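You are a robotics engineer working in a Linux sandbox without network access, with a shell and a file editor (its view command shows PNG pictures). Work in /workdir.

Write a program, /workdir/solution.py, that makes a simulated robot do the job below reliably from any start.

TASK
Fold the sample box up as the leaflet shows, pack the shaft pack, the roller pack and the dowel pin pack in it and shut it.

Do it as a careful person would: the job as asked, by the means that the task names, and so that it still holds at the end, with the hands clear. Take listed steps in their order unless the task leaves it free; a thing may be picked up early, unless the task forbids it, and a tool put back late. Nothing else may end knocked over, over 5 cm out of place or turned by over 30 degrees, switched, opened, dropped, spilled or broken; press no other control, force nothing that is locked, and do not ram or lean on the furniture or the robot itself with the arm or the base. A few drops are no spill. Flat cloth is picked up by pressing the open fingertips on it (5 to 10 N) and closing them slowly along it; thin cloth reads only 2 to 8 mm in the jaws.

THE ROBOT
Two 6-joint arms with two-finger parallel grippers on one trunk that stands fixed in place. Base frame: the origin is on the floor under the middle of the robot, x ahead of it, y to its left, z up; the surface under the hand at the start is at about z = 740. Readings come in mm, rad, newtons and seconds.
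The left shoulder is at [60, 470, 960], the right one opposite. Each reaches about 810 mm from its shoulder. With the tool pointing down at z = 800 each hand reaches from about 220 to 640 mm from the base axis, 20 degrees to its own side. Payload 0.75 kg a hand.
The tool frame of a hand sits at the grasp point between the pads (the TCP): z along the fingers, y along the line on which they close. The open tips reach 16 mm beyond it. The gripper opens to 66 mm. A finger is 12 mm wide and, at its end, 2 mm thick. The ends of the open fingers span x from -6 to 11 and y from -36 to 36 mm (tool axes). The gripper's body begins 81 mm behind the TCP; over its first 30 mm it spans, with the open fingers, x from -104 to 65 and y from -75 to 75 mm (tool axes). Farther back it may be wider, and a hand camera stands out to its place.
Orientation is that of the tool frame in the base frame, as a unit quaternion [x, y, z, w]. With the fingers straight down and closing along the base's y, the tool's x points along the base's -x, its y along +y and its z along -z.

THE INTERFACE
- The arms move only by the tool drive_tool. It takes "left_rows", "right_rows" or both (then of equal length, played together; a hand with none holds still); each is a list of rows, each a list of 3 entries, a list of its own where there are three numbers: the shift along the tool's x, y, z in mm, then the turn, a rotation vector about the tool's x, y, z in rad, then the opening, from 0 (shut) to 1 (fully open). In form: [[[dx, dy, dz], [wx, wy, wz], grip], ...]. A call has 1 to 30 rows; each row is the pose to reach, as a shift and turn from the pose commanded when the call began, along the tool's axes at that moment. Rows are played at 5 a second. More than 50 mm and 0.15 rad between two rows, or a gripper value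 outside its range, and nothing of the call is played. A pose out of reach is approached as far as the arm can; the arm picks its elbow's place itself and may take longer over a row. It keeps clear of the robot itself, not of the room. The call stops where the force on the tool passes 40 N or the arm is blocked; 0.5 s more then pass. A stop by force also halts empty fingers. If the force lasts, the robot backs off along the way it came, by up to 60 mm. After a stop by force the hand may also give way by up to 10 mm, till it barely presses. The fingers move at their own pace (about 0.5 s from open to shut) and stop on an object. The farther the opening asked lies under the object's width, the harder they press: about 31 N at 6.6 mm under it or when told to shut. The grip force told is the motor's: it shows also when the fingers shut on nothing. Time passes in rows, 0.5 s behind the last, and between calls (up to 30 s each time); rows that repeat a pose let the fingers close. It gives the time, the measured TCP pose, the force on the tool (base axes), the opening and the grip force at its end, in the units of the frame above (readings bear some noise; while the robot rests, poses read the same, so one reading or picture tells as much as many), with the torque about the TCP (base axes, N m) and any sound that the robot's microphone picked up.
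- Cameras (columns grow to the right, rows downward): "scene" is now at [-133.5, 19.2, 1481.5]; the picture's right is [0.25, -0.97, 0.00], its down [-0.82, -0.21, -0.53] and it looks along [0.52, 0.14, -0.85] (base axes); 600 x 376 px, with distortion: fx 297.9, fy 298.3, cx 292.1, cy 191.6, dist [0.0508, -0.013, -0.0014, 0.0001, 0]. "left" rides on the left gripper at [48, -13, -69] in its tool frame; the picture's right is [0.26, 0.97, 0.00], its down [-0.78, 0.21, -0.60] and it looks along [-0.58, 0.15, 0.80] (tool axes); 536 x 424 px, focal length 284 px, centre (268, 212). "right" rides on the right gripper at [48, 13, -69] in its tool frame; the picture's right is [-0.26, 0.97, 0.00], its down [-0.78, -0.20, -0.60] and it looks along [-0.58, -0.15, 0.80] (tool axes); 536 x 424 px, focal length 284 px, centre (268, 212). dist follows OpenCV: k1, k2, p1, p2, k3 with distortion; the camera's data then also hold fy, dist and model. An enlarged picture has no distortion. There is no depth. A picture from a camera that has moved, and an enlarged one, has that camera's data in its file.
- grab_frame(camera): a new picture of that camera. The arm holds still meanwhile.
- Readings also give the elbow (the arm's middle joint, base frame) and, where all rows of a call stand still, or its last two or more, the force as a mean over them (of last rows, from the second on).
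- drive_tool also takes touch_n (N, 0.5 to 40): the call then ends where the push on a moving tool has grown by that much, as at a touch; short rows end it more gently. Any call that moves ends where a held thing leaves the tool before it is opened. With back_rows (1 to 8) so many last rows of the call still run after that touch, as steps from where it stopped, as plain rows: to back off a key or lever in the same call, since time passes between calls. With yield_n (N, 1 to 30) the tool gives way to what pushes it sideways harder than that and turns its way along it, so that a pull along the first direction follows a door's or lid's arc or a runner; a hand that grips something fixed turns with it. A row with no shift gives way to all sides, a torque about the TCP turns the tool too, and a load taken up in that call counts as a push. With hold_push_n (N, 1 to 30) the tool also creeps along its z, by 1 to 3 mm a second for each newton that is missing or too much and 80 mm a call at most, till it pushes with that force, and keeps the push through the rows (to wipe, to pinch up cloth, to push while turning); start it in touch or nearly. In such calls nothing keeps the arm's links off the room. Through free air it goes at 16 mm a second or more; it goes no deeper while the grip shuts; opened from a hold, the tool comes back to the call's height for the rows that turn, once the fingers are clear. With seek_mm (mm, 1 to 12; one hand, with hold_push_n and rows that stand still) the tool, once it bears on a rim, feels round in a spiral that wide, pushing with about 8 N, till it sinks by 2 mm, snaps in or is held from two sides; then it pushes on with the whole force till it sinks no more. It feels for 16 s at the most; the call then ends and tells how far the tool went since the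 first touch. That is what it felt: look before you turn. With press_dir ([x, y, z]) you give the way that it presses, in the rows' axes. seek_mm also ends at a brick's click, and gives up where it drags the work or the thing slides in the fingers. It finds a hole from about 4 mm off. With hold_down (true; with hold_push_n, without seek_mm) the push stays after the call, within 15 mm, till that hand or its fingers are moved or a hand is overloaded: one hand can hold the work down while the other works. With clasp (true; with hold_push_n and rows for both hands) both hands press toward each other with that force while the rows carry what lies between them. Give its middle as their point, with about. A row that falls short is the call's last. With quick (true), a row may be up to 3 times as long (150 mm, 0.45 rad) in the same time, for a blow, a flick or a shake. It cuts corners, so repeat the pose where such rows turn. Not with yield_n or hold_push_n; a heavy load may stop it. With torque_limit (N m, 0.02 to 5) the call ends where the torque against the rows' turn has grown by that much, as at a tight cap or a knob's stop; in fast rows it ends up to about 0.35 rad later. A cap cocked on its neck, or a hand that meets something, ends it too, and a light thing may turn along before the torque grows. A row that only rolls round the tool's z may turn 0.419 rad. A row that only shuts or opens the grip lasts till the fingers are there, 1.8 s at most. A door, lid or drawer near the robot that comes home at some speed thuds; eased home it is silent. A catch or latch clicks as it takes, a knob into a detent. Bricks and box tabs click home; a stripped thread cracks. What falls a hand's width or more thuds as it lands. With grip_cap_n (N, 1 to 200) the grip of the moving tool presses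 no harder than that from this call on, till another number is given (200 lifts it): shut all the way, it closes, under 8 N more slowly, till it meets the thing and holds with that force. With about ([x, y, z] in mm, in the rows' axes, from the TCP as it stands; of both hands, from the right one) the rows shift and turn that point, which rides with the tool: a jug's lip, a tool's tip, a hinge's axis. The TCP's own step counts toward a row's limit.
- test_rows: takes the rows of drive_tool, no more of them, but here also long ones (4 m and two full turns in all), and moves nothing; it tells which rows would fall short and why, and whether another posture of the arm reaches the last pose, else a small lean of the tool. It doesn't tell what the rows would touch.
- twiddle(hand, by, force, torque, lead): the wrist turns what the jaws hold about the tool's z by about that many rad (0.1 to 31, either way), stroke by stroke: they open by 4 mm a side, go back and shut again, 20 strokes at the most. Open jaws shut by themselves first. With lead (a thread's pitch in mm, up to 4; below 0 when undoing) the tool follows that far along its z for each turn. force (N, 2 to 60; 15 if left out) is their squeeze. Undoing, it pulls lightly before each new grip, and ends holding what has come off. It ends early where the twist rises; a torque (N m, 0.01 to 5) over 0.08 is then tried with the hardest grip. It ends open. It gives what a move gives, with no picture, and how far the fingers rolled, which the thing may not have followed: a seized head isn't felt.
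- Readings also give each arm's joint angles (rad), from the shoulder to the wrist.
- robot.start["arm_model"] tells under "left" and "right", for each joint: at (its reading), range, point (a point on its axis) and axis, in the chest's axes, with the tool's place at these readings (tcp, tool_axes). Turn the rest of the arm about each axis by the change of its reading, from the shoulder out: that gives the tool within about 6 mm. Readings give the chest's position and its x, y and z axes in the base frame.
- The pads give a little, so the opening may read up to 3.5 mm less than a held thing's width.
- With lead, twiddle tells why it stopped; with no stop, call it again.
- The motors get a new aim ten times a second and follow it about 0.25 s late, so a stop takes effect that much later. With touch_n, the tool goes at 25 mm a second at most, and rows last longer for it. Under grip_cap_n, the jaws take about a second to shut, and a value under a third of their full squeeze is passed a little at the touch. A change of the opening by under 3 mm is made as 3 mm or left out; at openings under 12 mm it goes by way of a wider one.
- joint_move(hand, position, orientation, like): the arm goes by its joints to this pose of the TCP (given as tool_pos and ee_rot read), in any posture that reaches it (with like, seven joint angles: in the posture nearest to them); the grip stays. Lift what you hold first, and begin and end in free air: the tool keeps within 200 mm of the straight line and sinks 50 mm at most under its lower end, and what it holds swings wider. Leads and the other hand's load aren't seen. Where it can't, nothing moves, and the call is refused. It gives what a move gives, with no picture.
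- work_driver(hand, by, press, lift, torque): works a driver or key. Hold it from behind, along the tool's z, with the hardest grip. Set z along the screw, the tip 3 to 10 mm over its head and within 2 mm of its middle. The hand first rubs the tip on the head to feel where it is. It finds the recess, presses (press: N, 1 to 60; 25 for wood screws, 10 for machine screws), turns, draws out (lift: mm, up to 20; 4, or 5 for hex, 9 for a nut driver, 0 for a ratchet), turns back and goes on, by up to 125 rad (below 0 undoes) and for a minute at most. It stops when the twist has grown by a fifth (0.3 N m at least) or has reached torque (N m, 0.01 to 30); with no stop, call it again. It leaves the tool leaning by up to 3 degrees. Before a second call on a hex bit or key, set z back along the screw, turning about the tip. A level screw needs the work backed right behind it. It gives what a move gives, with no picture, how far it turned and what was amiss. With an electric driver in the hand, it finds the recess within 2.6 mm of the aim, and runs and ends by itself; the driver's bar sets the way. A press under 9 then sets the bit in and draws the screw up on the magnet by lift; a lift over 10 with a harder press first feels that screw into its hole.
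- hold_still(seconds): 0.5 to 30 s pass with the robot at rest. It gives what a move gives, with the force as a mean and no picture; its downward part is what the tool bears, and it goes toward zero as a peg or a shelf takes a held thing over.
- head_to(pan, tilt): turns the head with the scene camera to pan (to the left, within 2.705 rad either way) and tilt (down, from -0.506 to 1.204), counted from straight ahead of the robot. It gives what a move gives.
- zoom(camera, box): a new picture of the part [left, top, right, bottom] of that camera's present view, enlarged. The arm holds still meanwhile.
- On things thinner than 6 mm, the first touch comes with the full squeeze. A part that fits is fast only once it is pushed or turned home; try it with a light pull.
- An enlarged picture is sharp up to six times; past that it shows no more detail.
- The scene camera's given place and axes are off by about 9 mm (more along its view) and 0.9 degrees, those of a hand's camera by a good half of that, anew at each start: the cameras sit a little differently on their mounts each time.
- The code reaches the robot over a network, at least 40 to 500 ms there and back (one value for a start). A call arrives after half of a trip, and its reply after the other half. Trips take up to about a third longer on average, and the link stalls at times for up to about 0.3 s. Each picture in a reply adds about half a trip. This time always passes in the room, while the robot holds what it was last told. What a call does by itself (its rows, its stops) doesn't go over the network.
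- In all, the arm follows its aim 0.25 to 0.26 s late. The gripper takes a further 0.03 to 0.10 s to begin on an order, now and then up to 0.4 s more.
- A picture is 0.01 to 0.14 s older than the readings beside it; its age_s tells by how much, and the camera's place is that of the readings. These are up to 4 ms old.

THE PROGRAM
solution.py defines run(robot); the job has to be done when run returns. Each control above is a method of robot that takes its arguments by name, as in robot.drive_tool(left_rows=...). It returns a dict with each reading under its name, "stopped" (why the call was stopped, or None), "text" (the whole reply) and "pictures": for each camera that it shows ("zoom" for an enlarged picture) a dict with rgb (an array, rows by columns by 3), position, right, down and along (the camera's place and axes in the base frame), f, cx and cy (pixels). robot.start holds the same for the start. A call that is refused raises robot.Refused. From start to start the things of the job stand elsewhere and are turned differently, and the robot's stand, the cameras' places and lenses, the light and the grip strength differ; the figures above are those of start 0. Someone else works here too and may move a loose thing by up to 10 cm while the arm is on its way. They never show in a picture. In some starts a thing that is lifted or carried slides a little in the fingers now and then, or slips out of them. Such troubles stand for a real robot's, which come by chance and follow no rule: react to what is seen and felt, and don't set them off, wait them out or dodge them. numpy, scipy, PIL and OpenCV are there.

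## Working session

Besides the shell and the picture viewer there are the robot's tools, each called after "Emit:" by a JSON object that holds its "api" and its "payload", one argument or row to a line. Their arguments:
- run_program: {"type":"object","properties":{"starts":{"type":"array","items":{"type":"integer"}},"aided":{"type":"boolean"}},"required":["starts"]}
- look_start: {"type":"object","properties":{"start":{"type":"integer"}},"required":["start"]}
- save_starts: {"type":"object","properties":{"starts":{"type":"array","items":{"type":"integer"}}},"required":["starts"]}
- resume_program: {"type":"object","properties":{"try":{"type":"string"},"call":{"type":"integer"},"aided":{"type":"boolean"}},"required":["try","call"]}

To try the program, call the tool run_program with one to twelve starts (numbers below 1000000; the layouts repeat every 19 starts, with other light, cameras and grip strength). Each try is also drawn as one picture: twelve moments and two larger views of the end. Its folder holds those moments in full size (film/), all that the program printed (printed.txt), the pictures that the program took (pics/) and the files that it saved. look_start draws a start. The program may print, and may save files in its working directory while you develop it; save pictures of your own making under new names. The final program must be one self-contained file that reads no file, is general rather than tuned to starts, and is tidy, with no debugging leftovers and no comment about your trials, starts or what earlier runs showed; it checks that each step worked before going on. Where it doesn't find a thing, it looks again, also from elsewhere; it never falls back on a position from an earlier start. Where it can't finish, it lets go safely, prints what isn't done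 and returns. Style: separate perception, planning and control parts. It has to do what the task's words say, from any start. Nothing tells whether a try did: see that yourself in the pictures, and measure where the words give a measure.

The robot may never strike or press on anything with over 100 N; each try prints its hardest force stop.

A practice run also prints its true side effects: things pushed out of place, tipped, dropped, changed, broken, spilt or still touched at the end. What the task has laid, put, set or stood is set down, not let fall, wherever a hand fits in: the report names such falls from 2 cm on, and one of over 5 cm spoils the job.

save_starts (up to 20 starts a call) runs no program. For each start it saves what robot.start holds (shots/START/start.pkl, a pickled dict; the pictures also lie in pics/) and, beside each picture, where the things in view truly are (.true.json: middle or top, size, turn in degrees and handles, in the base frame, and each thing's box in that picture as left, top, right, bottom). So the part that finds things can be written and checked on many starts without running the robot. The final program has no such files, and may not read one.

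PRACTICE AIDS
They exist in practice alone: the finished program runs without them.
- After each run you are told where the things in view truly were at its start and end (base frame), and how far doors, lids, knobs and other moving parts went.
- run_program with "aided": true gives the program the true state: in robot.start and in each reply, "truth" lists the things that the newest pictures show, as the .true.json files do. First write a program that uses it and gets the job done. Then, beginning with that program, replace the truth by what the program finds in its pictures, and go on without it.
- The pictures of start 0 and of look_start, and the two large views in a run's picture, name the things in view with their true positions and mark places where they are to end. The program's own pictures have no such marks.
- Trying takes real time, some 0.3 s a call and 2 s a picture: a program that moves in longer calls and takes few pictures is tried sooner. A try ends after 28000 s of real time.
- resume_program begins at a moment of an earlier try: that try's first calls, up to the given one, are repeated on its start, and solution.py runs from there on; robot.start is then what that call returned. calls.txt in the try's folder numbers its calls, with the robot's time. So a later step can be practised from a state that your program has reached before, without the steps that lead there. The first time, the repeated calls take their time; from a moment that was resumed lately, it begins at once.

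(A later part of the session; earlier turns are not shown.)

```bash
cd /workdir && cat src/job.py
```

```text
class Job:
    """The steps of the leaflet, each checked in a picture and repeated where it didn't work."""

    # Camera poses that show the arms' errors: turn from the arm's own direction, tilt, roll and stretch.
    SURVEY = ((0, 0, 0, 520), (-35, 15, 0, 400), (0, 25, -40, 500), (20, -15, -70, 440), (40, 20, 0, 380), (0, 10, 40, 520), (-8, 22, 85, 420))
    # Where the working hand looks to see a panel: u, v and tilt.
    VIEWS = {"sideR": (90, 20, 10), "sideL": (-90, 20, 10), "earBR": (60, 40, 10), "earBL": (-60, 40, 10), "earFR": (60, -90, 10),
             "earFL": (-60, -90, 10), "inner": (0, -120, 10), "front": (0, -100, 10), "flap": (0, 230, 0), "wingR": (70, 150, 0), "wingL": (-70, 150, 0)}
    FLAT, TRAY = ["sideR", "sideL", "back ears", "front ears", "front"], ["back", "wingR", "wingL", "flap", "packs", "lid"]
    TRIES = 5

    def __init__(self, robot):
        self.robot, self.world = robot, World()
        self.control, self.room = Control(robot, self.world), Room(self.world)
        self.eyes, self.hands = Eyes(robot, self.world, self.control), Hands(self.world, self.control, self.room)
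        self.unsurveyed = {hand: list(self.SURVEY) for hand in HANDS}

    def steps(self):
        return {"find the things": self.look_round, "put the packs aside": self.park_packs, "raise the sides": self.raise_sides,
                "fold the ears in": self.fold_ears, "lock the front wall": self.fold_front, "raise the back wall": self.raise_back,
                "fold the wings and the flap": self.fold_lid, "pack the box": self.pack, "shut the lid": self.shut}

    def look(self, name, **doubts):
        if not (self.eyes.see_box(name, **doubts) or (self.eyes.find_box() and self.eyes.see_box(name, **doubts))):
            raise Stopped("the box isn't in sight")

    def inspect(self, panel, **doubts):
        self.hands.stand_back(worker(panel), *self.VIEWS[panel])
        self.look(worker(panel), **doubts)

    def look_round(self):
        self.control.call(self.robot.head_to, pan=0.0, tilt=1.0)
        for hand in HANDS:
            self.hands.rest(hand)
        if not self.eyes.find_box(180):
            raise Stopped("the blank isn't in sight")
        self.eyes.see_room()
        for hand in HANDS:
            self.survey(hand)
        self.eyes.see_room()
        missing = self.eyes.see_packs(list(PACKS))
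        if missing:
            raise Stopped(f"the {missing[0]} isn't in sight")

    def survey(self, hand):
        """Looks at the blank from all the postures that can be had, to learn where the hand truly is."""
        for view in list(self.unsurveyed[hand]):
            T = self.room.survey_view(hand, *view)
            if self.room.slack(hand, T) >= 0:
                self.hands.travel(hand, T)
                self.look(hand)
                self.unsurveyed[hand].remove(view)
        self.hands.rest(hand)

    def look_at_pack(self, name):
        """Looks at a pack from close by, till it is well in view; where it isn't there, all over the table."""
        for lengthwise in (1, 1, 0, 0, 1):
            aimed = self.world.packs[name]
            self.hands.travel("right", self.room.pack_view(aimed, lengthwise))
            pack = self.eyes.note_pack(self.eyes.picture("right"), name)
            if pack and pack.seen > 0.5 and gap(pack.pose, aimed.pose)[0] < 30:
                return
            if not pack:
                self.hands.rest("right")
                self.eyes.see_packs([name])
        raise Stopped(f"the {name} isn't in sight")

    def move_pack(self, name, goal, height):
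        """Takes a pack from where it was seen last to the goal, or shoves it to where it can be taken, and looks where it has got to."""
        pack, way = self.world.packs[name], self.room.transfer(name, goal, height > 10)
        if way is None:
            if self.room_round(name) > -20:
                raise Stopped(f"the {name} lies badly in the box")
            hand, start, end = self.room.shove(name)
            self.hands.shove(hand, start, end)
            pack.pose = shift(0.7 * (end - start)[:3, 3]) @ pack.pose
        else:
            take, drawn_in, put, opening = way
            if self.hands.take_pack(take, drawn_in, opening, pack.size[1], height):
                self.hands.put_pack(put, pack.size[1], height)
                pack.pose = goal
        self.look_at_pack(name)

    def park_packs(self):
        seen = None
        for _ in range(16):
            move = self.room.next_to_park()
            if move is None:
                return
            if move[0] == seen:
                self.move_pack(*move, 48)
            else:
                seen = move[0]
                self.look_at_pack(seen)
        raise Stopped("the packs are still in the way")

    def bring(self, stage):
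        """Moves the box, if need be, to where the hands can do this stage."""
        W, flat = self.world, stage in self.FLAT
        if self.room.ease(W.box(), [stage]) >= -2:
            return
        stages = self.FLAT if flat else self.TRAY
        goal, stages = self.room.stand(stages[stages.index(stage):])
        for _ in range(7):
            if self.room.ease(W.box(), stages) >= min(0, self.room.ease(goal, stages) - 6):
                return
            self.hands.let_go()
            if flat:
                self.hands.drag(goal)
            else:
                self.hands.carry(goal)
            self.hands.stand_back("right", 0, -120)
            self.look("scene")
            self.look("right")
        if self.room.ease(W.box(), [stage]) < -12:
            raise Stopped("the box can't be brought within reach")

    def hold(self, name, panel):
        """Has the other hand hold the blank down for work on this panel."""
        if self.hands.held != name:
            self.hands.let_go()
            self.hands.hold(name)
            self.inspect(panel)

    def lift(self, panel, enough=13):
        for squeeze in (7, 7, 9, 5, 8, None):
            if self.world.angle(panel) - self.world.sigma(panel) >= enough:
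                return
            if squeeze:
                if self.hands.held == "base front":
                    self.hands.let_go()
                self.hands.lift_edge(panel, squeeze)
                self.inspect(panel)
        raise Stopped("an edge doesn't come off the table")

    def bend(self, panel, hold, rest, least):
        """Bends a panel up till it stays at the rest angle, or at the least one."""
        W, peak = self.world, peak_for(rest)
        for _ in range(4):
            if W.angle(panel) >= least:
                return
            self.bring(panel)
            if hold == "back wall":
                self.hold(hold, panel)
            self.lift(panel)
            self.hold(hold, panel)
            self.hands.push_over(panel, peak)
            self.inspect(panel)
            if W.angle(panel) > 0.6 * rest:
                peak = min(peak + peak_for(rest) - peak_for(W.angle(panel)), 174)
        if W.angle(panel) < least - 4:
            raise Stopped("a panel doesn't stay folded")

    def raise_sides(self):
        self.bring("sideR")
        for hand, other in (HANDS, HANDS[::-1]):
            if len(self.unsurveyed[hand]) > 1:
                self.hands.rest(other)
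                self.survey(hand)
        for side in ("sideR", "sideL"):
            self.bend(side, "base front", 92, 81)

    def fold_ears(self):
        for ear in ("earBL", "earBR", "earFL", "earFR"):
            for _ in range(3):
                if self.world.angle(ear) < 60:
                    self.bring("back ears" if "B" in ear else "front ears")
                    self.hold("base front" if "B" in ear else "base back", ear)
                    self.hands.fold_ear(ear)
                    self.inspect(ear, **{ear: np.arange(-48, 125, 4)})
            if self.world.angle(ear) < 60:
                raise Stopped("an ear doesn't stay folded")

    def fold_front(self):
        W, hands = self.world, self.hands
        for _ in range(8):
            if W.angle("front") > 84 and W.angle("top") + W.angle("inner") > 170:
                return
            self.bring("front")
            self.hold("base back", "front")
            if W.angle("top") + W.angle("inner") > 45:
                if hands.roll_front():
                    hands.seat_front()
            elif W.angle("front") > 14:
                hands.fold_knee()
            else:
                self.lift("inner", 9)
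                hands.curl_front()
            self.inspect("front")
            self.look("scene")
        raise Stopped("the tabs don't click into their slots")

    def raise_back(self):
        for _ in range(3):
            self.bring("back")
            self.hold("tray", "flap")
            self.lift("flap")
            self.hands.raise_back()
            self.hands.stand_back("left", 0, 200, 10, 260)
            self.look("left")
            self.look("scene")
            if self.world.angle("back") > 9:
                return
        raise Stopped("the back wall doesn't come up")

    def fold_lid(self):
        for panel, rest, least in (("wingR", 96, 87), ("wingL", 96, 87), ("flap", 65, 55)):
            self.bend(panel, "back wall", rest, least)
        self.hands.let_go()
        self.hands.rest("left")

    def room_round(self, name):
        """How far a pack lies from the nearest wall of the tray; negative where it isn't inside."""
        u, v, _ = apply(inv(self.world.box()), self.world.packs[name].corners()).T
        return min(93.5 - np.abs(u).max(), v.min() + 70, 76 - v.max())

    def pack(self):
        self.bring("packs")
        self.bring("lid")
        self.hands.press_front()
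        for name in PACKS:
            for _ in range(4):
                if self.room_round(name) < 8:
                    self.hands.stand_back("right", 0, -20)
                    self.look("right")
                    self.look_at_pack(name)
                    self.move_pack(name, berth(self.world.box(), name), 5 if self.room_round(name) > -4 else 76)
            if self.room_round(name) < 4:
                raise Stopped(f"the {name} isn't in the box")

    def shut(self):
        W = self.world
        for _ in range(3):
            self.bring("lid")
            self.hands.stand_back("right", 0, -60)
            self.look("right")
            self.hands.swing_lid()
            self.look("scene")
            home = self.hands.tuck_flap()
            self.hands.leave_lid()
            for hand in HANDS:
                self.hands.rest(hand)
            self.look("scene")
            if home:
                return
        raise Stopped("the lid doesn't stay shut")

    def attempt(self, step):
        """Does a step. After a mishap the hands get clear, look at everything again and take the step up from there."""
        for count in range(self.TRIES):
            try:
                if count:
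                    self.start_over()
                return step()
            except Stopped as trouble:
                if count == self.TRIES - 1:
                    raise
                print(f"Trying again, since {trouble}.")

    def start_over(self):
        self.hands.withdraw()
        if self.world.packs:
            self.world.nudge(5, 3)
            self.look("scene")
            self.eyes.see_packs(list(PACKS))
```

```bash
cd /workdir && cat src/plan.py src/room.py
```

```text
def view_pose(hand, target, R, height):
    """Tool pose with these axes whose camera looks at the target from this height above it."""
    look = R @ np.array([-0.58, -0.15 * SIDE[hand], 0.8])
    return tool_at(target - look * height / max(-look[2], 0.3), R, (48, 13 * SIDE[hand], -69))


def pressing(point, R):
    """Tool pose whose fingertips stand on a point with their lowest corners."""
    return tool_at(np.add(point, UP * (6 * abs(R[2, 0]) + abs(R[2, 1]))), R)


def raised(T, mm):
    return shift(0, 0, mm) @ T


def backed(T, mm):
    return T @ shift(0, 0, -mm)


def crease_frame(panel, along):
    """Frame on a crease of the flat blank, this far from its middle: x toward the free edge, z up."""
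    p = PANELS[panel]
    out = np.cross(UP, p.axis)
    out = out * np.sign(out[:2] @ (p.outline.mean(0) - p.crease[:2]))
    return pose(np.column_stack([out, np.cross(UP, out), UP]), p.crease + np.abs(np.cross(UP, out)) * along)


def reach_of(panel):
    """Distance from a panel's crease to its free edge."""
    return float(apply(inv(crease_frame(panel, 0)), np.pad(PANELS[panel].outline, ((0, 0), (0, 1))))[:, 0].max())


def spoke(degrees):
    """Direction of a panel folded by this angle, in its crease frame."""
    return np.array([math.cos(math.radians(degrees)), 0.0, math.sin(math.radians(degrees))])


class Fork:
    """The open hand astride a crease: the inner finger toward the base, the outer one toward the free edge."""

    def __init__(self, box, panel, along, azimuth, tilt=0.0):
        frame = crease_frame(panel, along)
        self.frame, self.R, self.length = box @ frame, frame[:3, :3].T @ aim(azimuth, tilt), reach_of(panel)
        self.panel, self.side = panel, np.sign(self.R[0, 1])

    def finger(self, which, width=OPEN):
        """Tool point of the inner (-1) or the outer (1) fingertip."""
        return np.array([6 * np.sign(round(-self.R[2, 0], 2)), which * self.side * width / 2, TIP])

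    def pose(self, which, point, tilt=0.0, width=OPEN):
        """Tool pose with that fingertip at a point of the crease frame, turned about the crease by tilt."""
        return self.frame @ tool_at(point, rot(-Y_AXIS * math.radians(tilt)) @ self.R, self.finger(which, width))

    def direction(self, vector):
        return self.frame[:3, :3] @ vector


def under(length, angle):
    """The point of a panel's outer face at this distance from its crease."""
    return length * spoke(angle) - CARD / 2 * spoke(angle + 90)


# How each panel is lifted and pushed over: the fork's place along the crease, its azimuth and its tilt.
LIFTS = {"sideR": (35, -90, 0), "sideL": (35, -90, 0), "inner": (0, 0, 0), "flap": (0, 0, 0), "wingR": (235, -90, 6), "wingL": (235, -90, 6)}
PUSHES = {"sideR": (55, -90, 18), "sideL": (55, -90, 18), "flap": (0, 0, 0), "wingR": (230, -90, 12), "wingL": (230, -90, 12)}
LIFT_PRESS, LIFT_DIP, ROLL_AT = 22.0, -2.9, 30.0


def worker(panel):
    """The right hand works at the front of the box, the left one everywhere else."""
    return "right" if panel in ("front", "inner", "earFL", "earFR") else "left"


def lift_anchor(fork):
    """Where the inner fingertip stands. By the inner wall it pins the narrow wall top, so that only the wall's own crease gives."""
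    return np.array([-1.5 if fork.panel == "inner" else max(fork.length + 3.5 - OPEN, -15), 0, CARD / 2])


def lift_path(fork, anchor):
    """Turns the hand about the inner fingertip while the outer one, squeezing, carries the free edge up."""
    path = []
    spans = np.array([under(fork.length, a) for a in np.arange(-5, 130, 0.25)]) - anchor * (1, 0, 1)
    for tilt in np.linspace(LIFT_DIP, 36, 6)[1:]:
        width = spans[np.argmin(np.abs(spans @ spoke(tilt + 90) + 2))] @ spoke(tilt)
        path.append(Step(fork.pose(-1, anchor + UP * 2 * spoke(tilt)[2], tilt, width), width - 8, -LIFT_PRESS * UP, fork.finger(-1, width)))
    return path


def peak_for(rest):
    """How far a crease has to be bent so that it springs back to this angle."""
    return (rest + 19) / 0.69


def rest_after(peak):
    return 0.69 * peak - 19


def push_point(length, angle, depth=12.0):
    """Where an upright fingertip has to be for a panel to lean on it at this angle."""
    if angle >= 90:
        return under(length - depth, angle)
    edge = under(length, angle)
    height = max(edge[2] - depth, 3.0)
    return np.array([edge[0] - 0.1 * (edge[2] - height), 0, height])


def push_over_path(fork, start, end):
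    """The outer finger follows the free edge round the crease, and a little inside it."""
    path = [Step(fork.pose(1, push_point(fork.length, start) + 6 * X_AXIS), OPEN)]
    for a in np.linspace(start, end, int((end - start) / 9) + 2):
        push = 1.2 * (spoke(a + 90) if a > 90 else -X_AXIS)
        path.append(Step(fork.pose(1, push_point(fork.length, a)), force=fork.direction(push), at=fork.finger(1)))
    return path


EAR_TURN = ((43, 36, 66), (24, 45, 66), (2, 47, 66), (-16, 45, 66), (-32, 36, 66), (-43, 22, 66), (-48, 6, 66), (-48, -6, 66))
EAR_SWEEP = ((-8, 56, 30), (-22, 38, 36), (-32, 20, 46), (-38, 2, 52), (-39, -14, 52), (-37, -25, 48))


def pushing(fork, finger, stations, force):
    """A path through stations (point, tilt, opening) on which that fingertip pushes ahead."""
    points = [s[0] for s in stations]
    pushes = [np.zeros(3)] + [force * unit(b - a) for a, b in zip(points, points[1:])]
    return [Step(fork.pose(finger, p, t, w), w, fork.direction(f), fork.finger(finger, w)) for (p, t, w), f in zip(stations, pushes)]


def ear_paths(box, ear, side_angle):
    """The outer fingertip turns an ear in, the inner one sweeps it on, and both pinch it against its side wall."""
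    fork = Fork(box, PANELS[ear].parent, 0, 90 * SIDE[worker(ear)], 26)
    way = np.sign(fork.frame[:3, 1] @ box[:3, 1]) * (1 if "B" in ear else -1)

    def round_hinge(hinge, finger, stations):
        return pushing(fork, finger, [(hinge + (out, way * (78.5 + beyond), 0), 0, width) for out, beyond, width in stations], 1.0)

    sweep = round_hinge(51 * spoke(side_angle) - 20 * UP, -1, EAR_SWEEP)
    anchor = np.append(4.0, apply(inv(fork.frame) @ sweep[-1].pose, (0, 0, TIP))[1:])
    pinch = [Step(fork.pose(1, anchor, 0, w), w, np.zeros(3)) for w in np.linspace(OPEN, 16.5, 7)]
    return round_hinge(np.array([2.0, 0, 8]), 1, EAR_TURN), sweep, pinch


def on_inner_wall(front, top, inner, distance):
    """A point on the inner wall's outer face for these three crease angles, in the front crease's frame."""
    return WALL * spoke(front) + 7 * spoke(front + top) + under(distance, front + top + inner)


def curl_path(fork):
    """The lower finger wedges under the inner wall's edge and takes the front wall part of the way up."""
    points = [np.array([118.0, 0, 0.5]), np.array([96.0, 0, 1.0])] + [under(85, a) for a in (12, 28, 42, 56, 64)]
    return pushing(fork, 1, [(p, -35, OPEN) for p in points], 0.8)


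def knee_path(fork, front):
    """Folds the inner wall back onto the front wall. The shut fingers' overhanging face keeps the front wall down."""
    stations = []
    for angles, tilt in (((front, 0, 10), -8), ((front * 0.7, 6, 30), -4), ((front * 0.3, 10, 55), 0), ((0, 12, 85), 0), ((0, 12, 115), 0),
                         ((0, 12, 145), 0), ((0, 24, 157), 0)):
        face = max(sum(angles), 115 + tilt)
        stations.append((on_inner_wall(*angles, 50.5) - 16 * spoke(face) + 2 * spoke(face - 90), tilt, 3.0))
    return pushing(fork, -1, [(stations[0][0] + 12 * X_AXIS, -8, 3.0)] + stations, 1.0)


def roll_path(fork):
    """The outer finger wedges the front wall up and holds it there while the inner one rolls the inner wall down."""
    stations = [(np.array([72.0, 0, 0.5]), -42, OPEN), (np.array([50.0, 0, 1.5]), -42, OPEN)]
    stations += [(under(r, a), tilt, OPEN) for a, r, tilt in ((22, 47, -44), (45, 48, -48), (65, 49, -48), (80, 47, -45), (88, 43, -42))]
    for top, inner, tilt in ((10, 85, -36), (25, 95, -27), (38, 102, -17), (52, 108, -8), (60, 110, -3)):
        point = on_inner_wall(89, top, inner, 39)
        width = (CARD / 2 - point[0]) / spoke(tilt)[0]
        stations.append((point + width * spoke(tilt), tilt, width))
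    return pushing(fork, 1, stations, 0.8)


def seat_pose(box, v):
    """The shut fingers' edge on the front wall's top, leaning out of the way of the hand that holds the wall."""
    return box @ pressing((-72, v, 59), rot(-Y_AXIS * math.radians(28)) @ aim(-90, 6))


def back_path(fork):
    """The lower finger wedges under the flap and carries the lid up till the back wall stands."""
    points = [np.array([262.0, 0, 0.5]), np.array([236.0, 0, 1.0])] + [under(r, a) for r, a in ((218, 5), (203, 14), (195, 26))]
    points += [under(192, a) for a in np.linspace(38, 90, 5)]
    return pushing(fork, 1, [(p, -42, OPEN) for p in points], 0.5)


LID = 153.0
BEHIND, BEFORE = 1, -1


class Section:
    """The hand working in an upright plane along the box's v axis, one finger above the other."""

    def __init__(self, box, end):
        self.box, self.end = box, end

    def pose(self, which, point, tilt, width):
        """Tool pose with the upper (1) or lower (-1) fingertip at (v, z), leaning in from its end of the box by tilt."""
        R = rot(-X_AXIS * self.end * math.radians(tilt)) @ aim(0, 0)
        return self.box @ tool_at((0, *point), R, self.finger(which, width))

    def finger(self, which, width):
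        return np.array([0.0, -which * self.end * width / 2, TIP])

    def step(self, which, point, tilt, width, force=(0, 0)):
        return Step(self.pose(which, point, tilt, width), width, self.box[:3, :3] @ (0, *force), self.finger(which, width))


def on_lid(ajar, along, below):
    """(v, z) of a point of the lid, with the back wall upright and the lid this many degrees open."""
    c, s = math.cos(math.radians(ajar)), math.sin(math.radians(ajar))
    return np.array([HALF_V - along * c - below * s, WALL + CARD / 2 + along * s - below * c])


def swing_path(section):
    """The shut fingers lift the lid by its far end, then slide down it and spread till the lower one holds the back wall."""
    def behind(radius, angle):
        return under(radius, angle)[::2] + (HALF_V, CARD / 2)

    path = [section.step(1, (HALF_V + 235, 22), 52, 0), section.step(1, (HALF_V + 192, 22), 52, 0)]
    path += [section.step(1, behind(r, a), tilt, 0) for r, a, tilt in ((188, 18, 54), (186, 34, 58), (184, 50, 62), (178, 65, 66), (160, 78, 70), (130, 85, 72))]
    return path + [section.step(-1, (HALF_V + 14, 48), 72, 55), section.step(-1, (HALF_V + 1.5, 42), 72, OPEN, (-3, 0))]


def lean_path(section, force):
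    """The hand turns about the fingertip on the back wall, so that the upper one leans the lid over."""
    return [section.step(-1, (HALF_V + 1.5, 42), tilt, OPEN, (-force, 0)) for tilt in (64, 56, 49, 43)]


TUCK = ((34, -82, 122), (29, -81, 111), (28, -70, 103), (27, -60, 97), (27, -53, 94), (20, -55, 77), (14, -58, 63), (9, -61, 62))


def lid_touch(ajar):
    return on_lid(ajar, LID - 40, -CARD / 2)


def tuck_path(section):
    """The upper fingertip brings the lid down while the lower one keeps the flap bent well inside the front wall."""
    path = []
    for k, (ajar, *lower) in enumerate(TUCK):
        span = lid_touch(ajar) - lower
        path.append(section.step(-1, lower, math.degrees(math.atan2(span[1], span[0])), min(np.linalg.norm(span), OPEN), (float(k > 2), 0)))
    return path


# Tool poses in the box frame.
HOLDS = {"base front": ("right", pressing((0, -60, CARD), aim(90, 40))), "base back": ("left", pressing((0, 52, CARD), aim(-90, 38))),
         "tray": ("right", pressing((0, -28, CARD), aim(90, 20))), "back wall": ("right", pressing((0, 102, CARD), aim(90, 39)))}
FRONT_GRIP = tool_at((0, -78, 28), aim(0, 0))
TOP_PRESS = pressing((0, -77.5, 57), aim(90, 0))

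# Where the packs go: u, v and turn in the box frame.
BERTHS = {"shaft pack": (0, 46, 0), "roller pack": (-35, -14, 90), "dowel pin pack": (30, -14, 90)}


def berth(box, name):
    u, v, yaw = BERTHS[name]
    return box @ pose(rot(UP * math.radians(yaw)), (u, v, CARD))


def stage_poses():
    """For each stage of the work, the poses that the hands must be able to take: (hand, pose in the box frame, under load)."""
    box = np.eye(4)

    def along(hand, path, every):
        return [(hand, step.pose, False) for step in path[:-1:every] + path[-1:]]

    def lifting(panel):
        fork = Fork(box, panel, *LIFTS[panel])
        return [(worker(panel), T, True) for T in (fork.pose(-1, lift_anchor(fork), -1), lift_path(fork, lift_anchor(fork))[-1].pose)]

    def bending(panel, hold):
        return lifting(panel) + along("left", push_over_path(Fork(box, panel, *PUSHES[panel]), 15, 160), 9) + [(*HOLDS[hold], True)]

    def ears(names, hold):
        return [p for ear in names for path in ear_paths(box, ear, 88) for p in along(worker(ear), path, 4)] + [(*HOLDS[hold], True)]

    front, behind = Fork(box, "front", 0, 0), Section(box, BEHIND)
    rolling = curl_path(front) + knee_path(front, 27) + roll_path(Fork(box, "front", ROLL_AT, 0))
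    return {"sideR": bending("sideR", "base front"), "sideL": bending("sideL", "base front"),
            "back ears": ears(("earBL", "earBR"), "base front"), "front ears": ears(("earFL", "earFR"), "base back"),
            "front": lifting("inner") + along("right", rolling, 3) + [("left", seat_pose(box, -78), True), (*HOLDS["base back"], True)],
            "back": lifting("flap") + along("left", back_path(Fork(box, "back", 0, 0)), 3) + [(*HOLDS["tray"], True)],
            "wingR": bending("wingR", "back wall"), "wingL": bending("wingL", "back wall"), "flap": bending("flap", "back wall"),
            "packs": [("right", berth(box, name) @ tool_at(10 * UP, aim(0, 0)), True) for name in PACKS],
            "lid": along("left", swing_path(behind) + lean_path(behind, 0), 3) + along("right", tuck_path(Section(box, BEFORE)), 3)}


def surface(corners, count):
    """Points all over a six-sided body, its corners in the order that cuboid gives."""
    t = np.linspace(0, 1, count)
    grid = np.array([(a, b, c) for a in t for b in t for c in t if {a, b, c} & {0, 1}])
    weights = np.prod(np.where(cuboid(0, 1, 0, 1, 0, 1) > 0, grid[:, None], 1 - grid[:, None]), axis=2)
    return weights @ corners


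def finger_points(opening):
    corners = np.vstack([finger_corners(side, opening)[:12] for side in (1, -1)]).reshape(2, 3, 4, 3)
    return np.vstack([(1 - t) * corners[:, k] + t * corners[:, k + 1] for k in (0, 1) for t in np.linspace(0, 1, 8)]).reshape(-1, 3)


BODY_POINTS = np.vstack([surface(body, 3) for body in HAND_BODY])
BODY_SKIN = np.vstack([surface(body, 8) for body in HAND_BODY])
OPEN_FINGERS = finger_points(OPEN)


def grasps(pack):
    """Ways to take a pack across its width, as tool poses in its own frame, the plainest first."""
    ways = itertools.product(range(-48, 49, 8), (0, 10, -10, 20, -20), (0, 12, -12, 24, -24))
    for lean, cross, skew in sorted(ways, key=lambda way: np.abs(way) @ (1, 2.5, 1.5)):
        yield tool_at(UP * (0.38 * pack.size[2] + abs(cross) / 4), rot(X_AXIS * math.radians(cross)) @ aim(skew, lean))


def footprint(pack, spare=0):
    """A pack's outline with room for the fingers, as OpenCV's turned rectangle."""
    return tuple(pack.pose[:2, 3]), (pack.size[0] + 6 + spare, pack.size[1] + 22 + spare), yaw_of(pack.pose)


class Room:
    """Chooses poses that the arms can take and that keep clear of the trunk, the table, the leaflet and the packs."""

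    def __init__(self, world):
        self.world, self.stages = world, stage_poses()

    def off_leaflet(self, points):
        """Distance of the nearest point from the leaflet, which leans back from its foot."""
        if self.world.leaflet is None:
            return np.inf
        a, b = self.world.leaflet
        along = unit(b - a)
        spots = points[:, :2] - (a + b) / 2
        ahead = spots @ (along[::-1] * [1, -1]) + 0.6 * (points[:, 2] - TABLE)
        return float(np.maximum(ahead, np.abs(spots @ along) - np.linalg.norm(b - a) / 2 - 15).min())

    def slack(self, hand, T, loaded=False):
        """About how many mm a pose lies inside all limits; negative beyond one."""
        reach = (572 if loaded else 590) - stretch_of(hand, T)
        q = joints_for(hand, T)
        if q is None:
            return min(reach, -30.0)
        q = q - self.world.joint_error(hand, q)
        joints = 200 * min((q - LIMITS[:, 0]).min(), (LIMITS[:, 1] - q).min()) - (14 if loaded else 6)
        body, as_read = apply(T, BODY_POINTS), apply(forward(hand, q)[0], BODY_POINTS)
        trunk = min(body[:, 0].min() - 150, np.maximum(as_read[:, 0] - (192 if loaded else 182), as_read[:, 2] - 880).min())
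        wrist = 200 * min(2.6 - abs(q[5]), q[4] - 0.25)
        leaflet = self.off_leaflet(np.vstack([body, apply(T, [(0, y, TIP) for y in (-38, 38)])])) - 8
        return min(reach, joints, wrist, trunk, leaflet)

    def first(self, hand, poses, enough=5.0):
        """The first of these poses that the hand can take with ease, else the best of them."""
        return max(poses, key=lambda T: min(self.slack(hand, T), enough))

    def view(self, hand, target, R, height):
        """A pose from which the hand's camera sees the target; the tool leans and rises as far as it has to."""
        axis = np.cross(unit((target - SHOULDER[hand]) * (1, 1, 0)), UP)
        leans = [rot(axis * math.radians(a)) for a in (0, 10, -10, 20, -20, 30, -30, 40)]
        return self.first(hand, [view_pose(hand, target, lean @ R, height + more) for lean in leans for more in (0, 40)])

    def survey_view(self, hand, swing, tilt, roll, stretch):
        """A view of the blank with the wrist about this far out. The swing counts from the arm's own direction."""
        poses = []
        for u, v in itertools.product((-40, 40), (-110, -30, 50, 130)):
            target = self.world.at(u, v)
            R = aim(bearing(target - SHOULDER[hand]) - SIDE[hand] * swing, tilt, -SIDE[hand] * roll)
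            poses.append(self.view(hand, target, R, 205))
        return self.first(hand, sorted(poses, key=lambda T: abs(stretch_of(hand, T) - stretch)), 50)

    def pack_view(self, pack, lengthwise):
        """A view of a pack between the right hand's fingers, along its length or straight out from the shoulder."""
        middle = pack.pose[:3, 3]
        radial = bearing(middle - SHOULDER["right"])
        return self.view("right", middle, aim(radial + lengthwise * ((yaw_of(pack.pose) - radial + 90) % 180 - 90), -14), 220)

    def way_round(self, hand, start, end):
        """Poses from one to the other at an even height, on which the wrist turns the way that its joints allow."""
        first, last = joints_for(hand, start), joints_for(hand, end)
        return [pose(forward(hand, first + (last - first) * t)[0][:3, :3], blend(start, end, t)[:3, 3]) for t in np.linspace(0, 1, 7)[1:]]

    def lane(self):
        """The packs wait to the right of this y."""
        return max(-260.0, self.world.table_end + 58)

    def ease(self, box, stages):
        """The least slack in these stages of the work with the box at this pose."""
        card = np.vstack([apply(box @ frame, PANELS[name].corners) for name, frame in fold(self.world.angles()).items()])
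        poses = [(hand, box @ T, loaded) for stage in stages for hand, T, loaded in self.stages[stage]]
        fingers = np.vstack([apply(T, OPEN_FINGERS) for _, T, _ in poses])
        packs = [1.5 * pack.distance(fingers).min() - 6 for pack in self.world.packs.values() if pack.pose[1, 3] < self.lane() + 8]
        return min(card[:, 1].min() - self.lane() - 10, self.off_leaflet(card) - 8, *packs, *(self.slack(*p) for p in poses))

    def stand(self, stages):
        """Where the box should lie for the first of these stages and as many of the next as can be had there; also gives those."""
        best, served = None, stages[:1]
        for count in range(1, len(stages) + 1):
            def cost(p):
                box = on_table(*p)
                mm, angle = gap(box, self.world.box())
                return 0.01 * (mm + 150 * angle) - min(self.ease(box, stages[:count]), 16)

            start = np.array([380.0, 0.0, 0.0]) if best is None else best
            simplex = np.vstack([start, start + np.diag([25.0, 40.0, 6.0])])
            found = minimize(cost, start, method="Nelder-Mead", options=dict(initial_simplex=simplex, xatol=1.0, fatol=0.2)).x
            if best is not None and self.ease(on_table(*found), stages[:count]) < 8:
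                break
            best, served = found, stages[:count]
        return on_table(*best), served

    def drag_grips(self, start, goal):
        """Where the hands press on the blank (box frame) to drag it; the right one is left out where it can't follow."""
        def best(hand, grips):
            top = (-np.inf, None)
            for G in grips:
                merit = min(self.slack(hand, start @ G), self.slack(hand, goal @ G), 5)
                if merit > top[0]:
                    points = apply(G, np.vstack([OPEN_FINGERS, BODY_SKIN]))
                    top = max(top, (min(merit, card_distance(points[points[:, 2] > 20], self.world.angles()) - 10), G), key=lambda t: t[0])
            return top

        slack, right = best("right", [pressing((u, -140, CARD), aim(azimuth, tilt))
                                      for tilt in (22, 32, 42) for azimuth in (90, 65, 40) for u in (0, 35, -35)])
        _, left = best("left", [pressing((u, 190 if slack >= 0 else 60, CARD), aim(-90, tilt)) for tilt in (0, 15, 30) for u in (0, 25, -25, 50, -50)])
        return dict(left=left, right=right) if slack >= 0 else dict(left=left)

    def clearance(self, T, opening, name):
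        """How far the hand stays from the table, the card and the packs other than the named one."""
        W, points = self.world, apply(T, np.vstack([finger_points(opening), BODY_SKIN]))
        packs = [pack.distance(points).min() - 3 for other, pack in W.packs.items() if other != name]
        return min([points[:, 2].min() - TABLE, card_distance(apply(inv(W.box()), points), W.angles())] + packs)

    def draw_in(self, name, take):
        """The least slide toward the shoulder after which a pack can be lifted; None where something is in the way."""
        W, pack = self.world, self.world.packs[name]
        if can_lift("right", take):
            return np.zeros(3)
        inward = bearing(SHOULDER["right"] - take[:3, 3])
        held = np.vstack([surface(pack.corners(), 8), apply(take, finger_points(pack.size[1]))])
        for slide in (mm * heading(inward + off) for mm in range(15, 166, 15) for off in (0, 25, -25, 50, -50)):
            if can_lift("right", shift(slide) @ take) and take[1, 3] + slide[1] > W.table_end + 22:
                swept = np.vstack([held + t * slide for t in (0.25, 0.5, 0.75, 1)])
                gaps = [other.distance(swept).min() for other in W.packs.values() if other is not pack]
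                if min(card_distance(apply(inv(W.box()), swept), W.angles()), *gaps) > 3:
                    return slide
        return None

    def transfer(self, name, goal, lifted):
        """How to move a pack: the tool poses for taking it, for lifting it and for setting it down, and the opening to come down with; or None."""
        def handiest(poses):
            return self.first("right", sorted(poses, key=lambda T: T[:3, 0] @ (T[:3, 3] - SHOULDER["right"])), 12)

        pack, best = self.world.packs[name], (-np.inf, None)
        for G in grasps(pack):
            take = handiest(pack.pose @ G @ turn(UP, flip) for flip in (0, 180))
            put = handiest(goal @ turn(UP, flip) @ inv(pack.pose) @ take for flip in (0, 180))
            slack = min(self.slack("right", take) - 6, self.slack("right", put))
            if slack < max(best[0], -5):
                continue
            slack = min(slack, self.clearance(put, pack.size[1] + 8, name))
            slide = self.draw_in(name, take) if lifted else np.zeros(3)
            if slide is None:
                slack, slide = min(slack, -4), np.zeros(3)
            for opening in np.minimum(pack.size[1] + np.array([42, 24, 14]), OPEN):
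                way = (take, shift(slide) @ take, put, opening)
                best = max(best, (min(slack, self.clearance(take, opening, name) - 2), way), key=lambda b: b[0])
                if best[0] >= 0:
                    return way
        return best[1] if best[0] > -5 else None

    def shove(self, name):
        """For a pack that can't be taken where it lies: a hand, and the ends of a stroke that pushes it toward the right arm's best place."""
        pack = self.world.packs[name]
        middle = pack.pose[:3, 3]
        way = unit((np.array([400.0, -230.0, 0.0]) - middle) * (1, 1, 0))
        for hand, tilt in itertools.product(HANDS[::-1], (0, 15, -15, 30, -30, 42, -42, 52, 60)):
            R = aim(bearing(middle - SHOULDER[hand]) if tilt >= 0 else 0, tilt)
            starts = (pressing(middle - mm * way + 7 * UP, R) for mm in range(15, 300, 4))
            start = next(T for T in starts if pack.distance(apply(T, finger_points(0))).min() > 7)
            end = shift(70 * way) @ start
            if min(self.slack(hand, start), self.slack(hand, end), self.clearance(start, 0, name)) >= 0:
                return hand, start, end
        raise Stopped(f"the {name} can't be reached")

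    def waits_well(self, pack):
        """Whether a pack lies in the lane, where upright fingers can take it."""
        upright = [pack.pose @ tool_at(10 * UP, aim(azimuth, 0)) for azimuth in (0, 180)]
        return pack.corners()[:, 1].max() < self.lane() + 8 and max(self.slack("right", T, True) for T in upright) >= 0

    def spots(self, pack):
        """Places in the lane for a pack, the nearest first."""
        spots = []
        for yaw, (depth, breadth) in ((0, pack.size[:2]), (90, pack.size[1::-1])):
            for y in np.arange(self.lane() - breadth / 2 - 2, self.world.table_end + max(24, 0.4 * breadth), -25)[:4]:
                spots += [Pack(on_table(x, y, yaw), pack.size) for x in np.arange(max(240 + depth / 2, 280), 548, 12)]
        return sorted(filter(self.waits_well, spots), key=lambda spot: gap(spot.pose, pack.pose)[0])

    def next_to_park(self):
        """The pack to move into the lane next and its place there, such that the others will find room too; None when all wait well."""
        packs = self.world.packs
        near_first = sorted(packs, key=lambda name: np.linalg.norm(packs[name].pose[:3, 3] - SHOULDER["right"]))
        astray = [name for name in near_first if not self.waits_well(packs[name])]
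        if not astray:
            return None
        spots = {name: self.spots(pack) for name, pack in packs.items()}

        def arrange(lying, names):
            if not names:
                return []
            for spot in spots[names[0]]:
                if not any(cv2.rotatedRectangleIntersection(footprint(spot, 16), footprint(p))[0] for n, p in lying.items() if n != names[0]):
                    rest = arrange({**lying, names[0]: spot}, names[1:])
                    if rest is not None:
                        return [(names[0], spot.pose)] + rest
            return None

        for names in (astray, *itertools.permutations(near_first)):
            moves = arrange(packs, names)
            if moves:
                return moves[0]
        raise Stopped("there is no room to put the packs aside")
```

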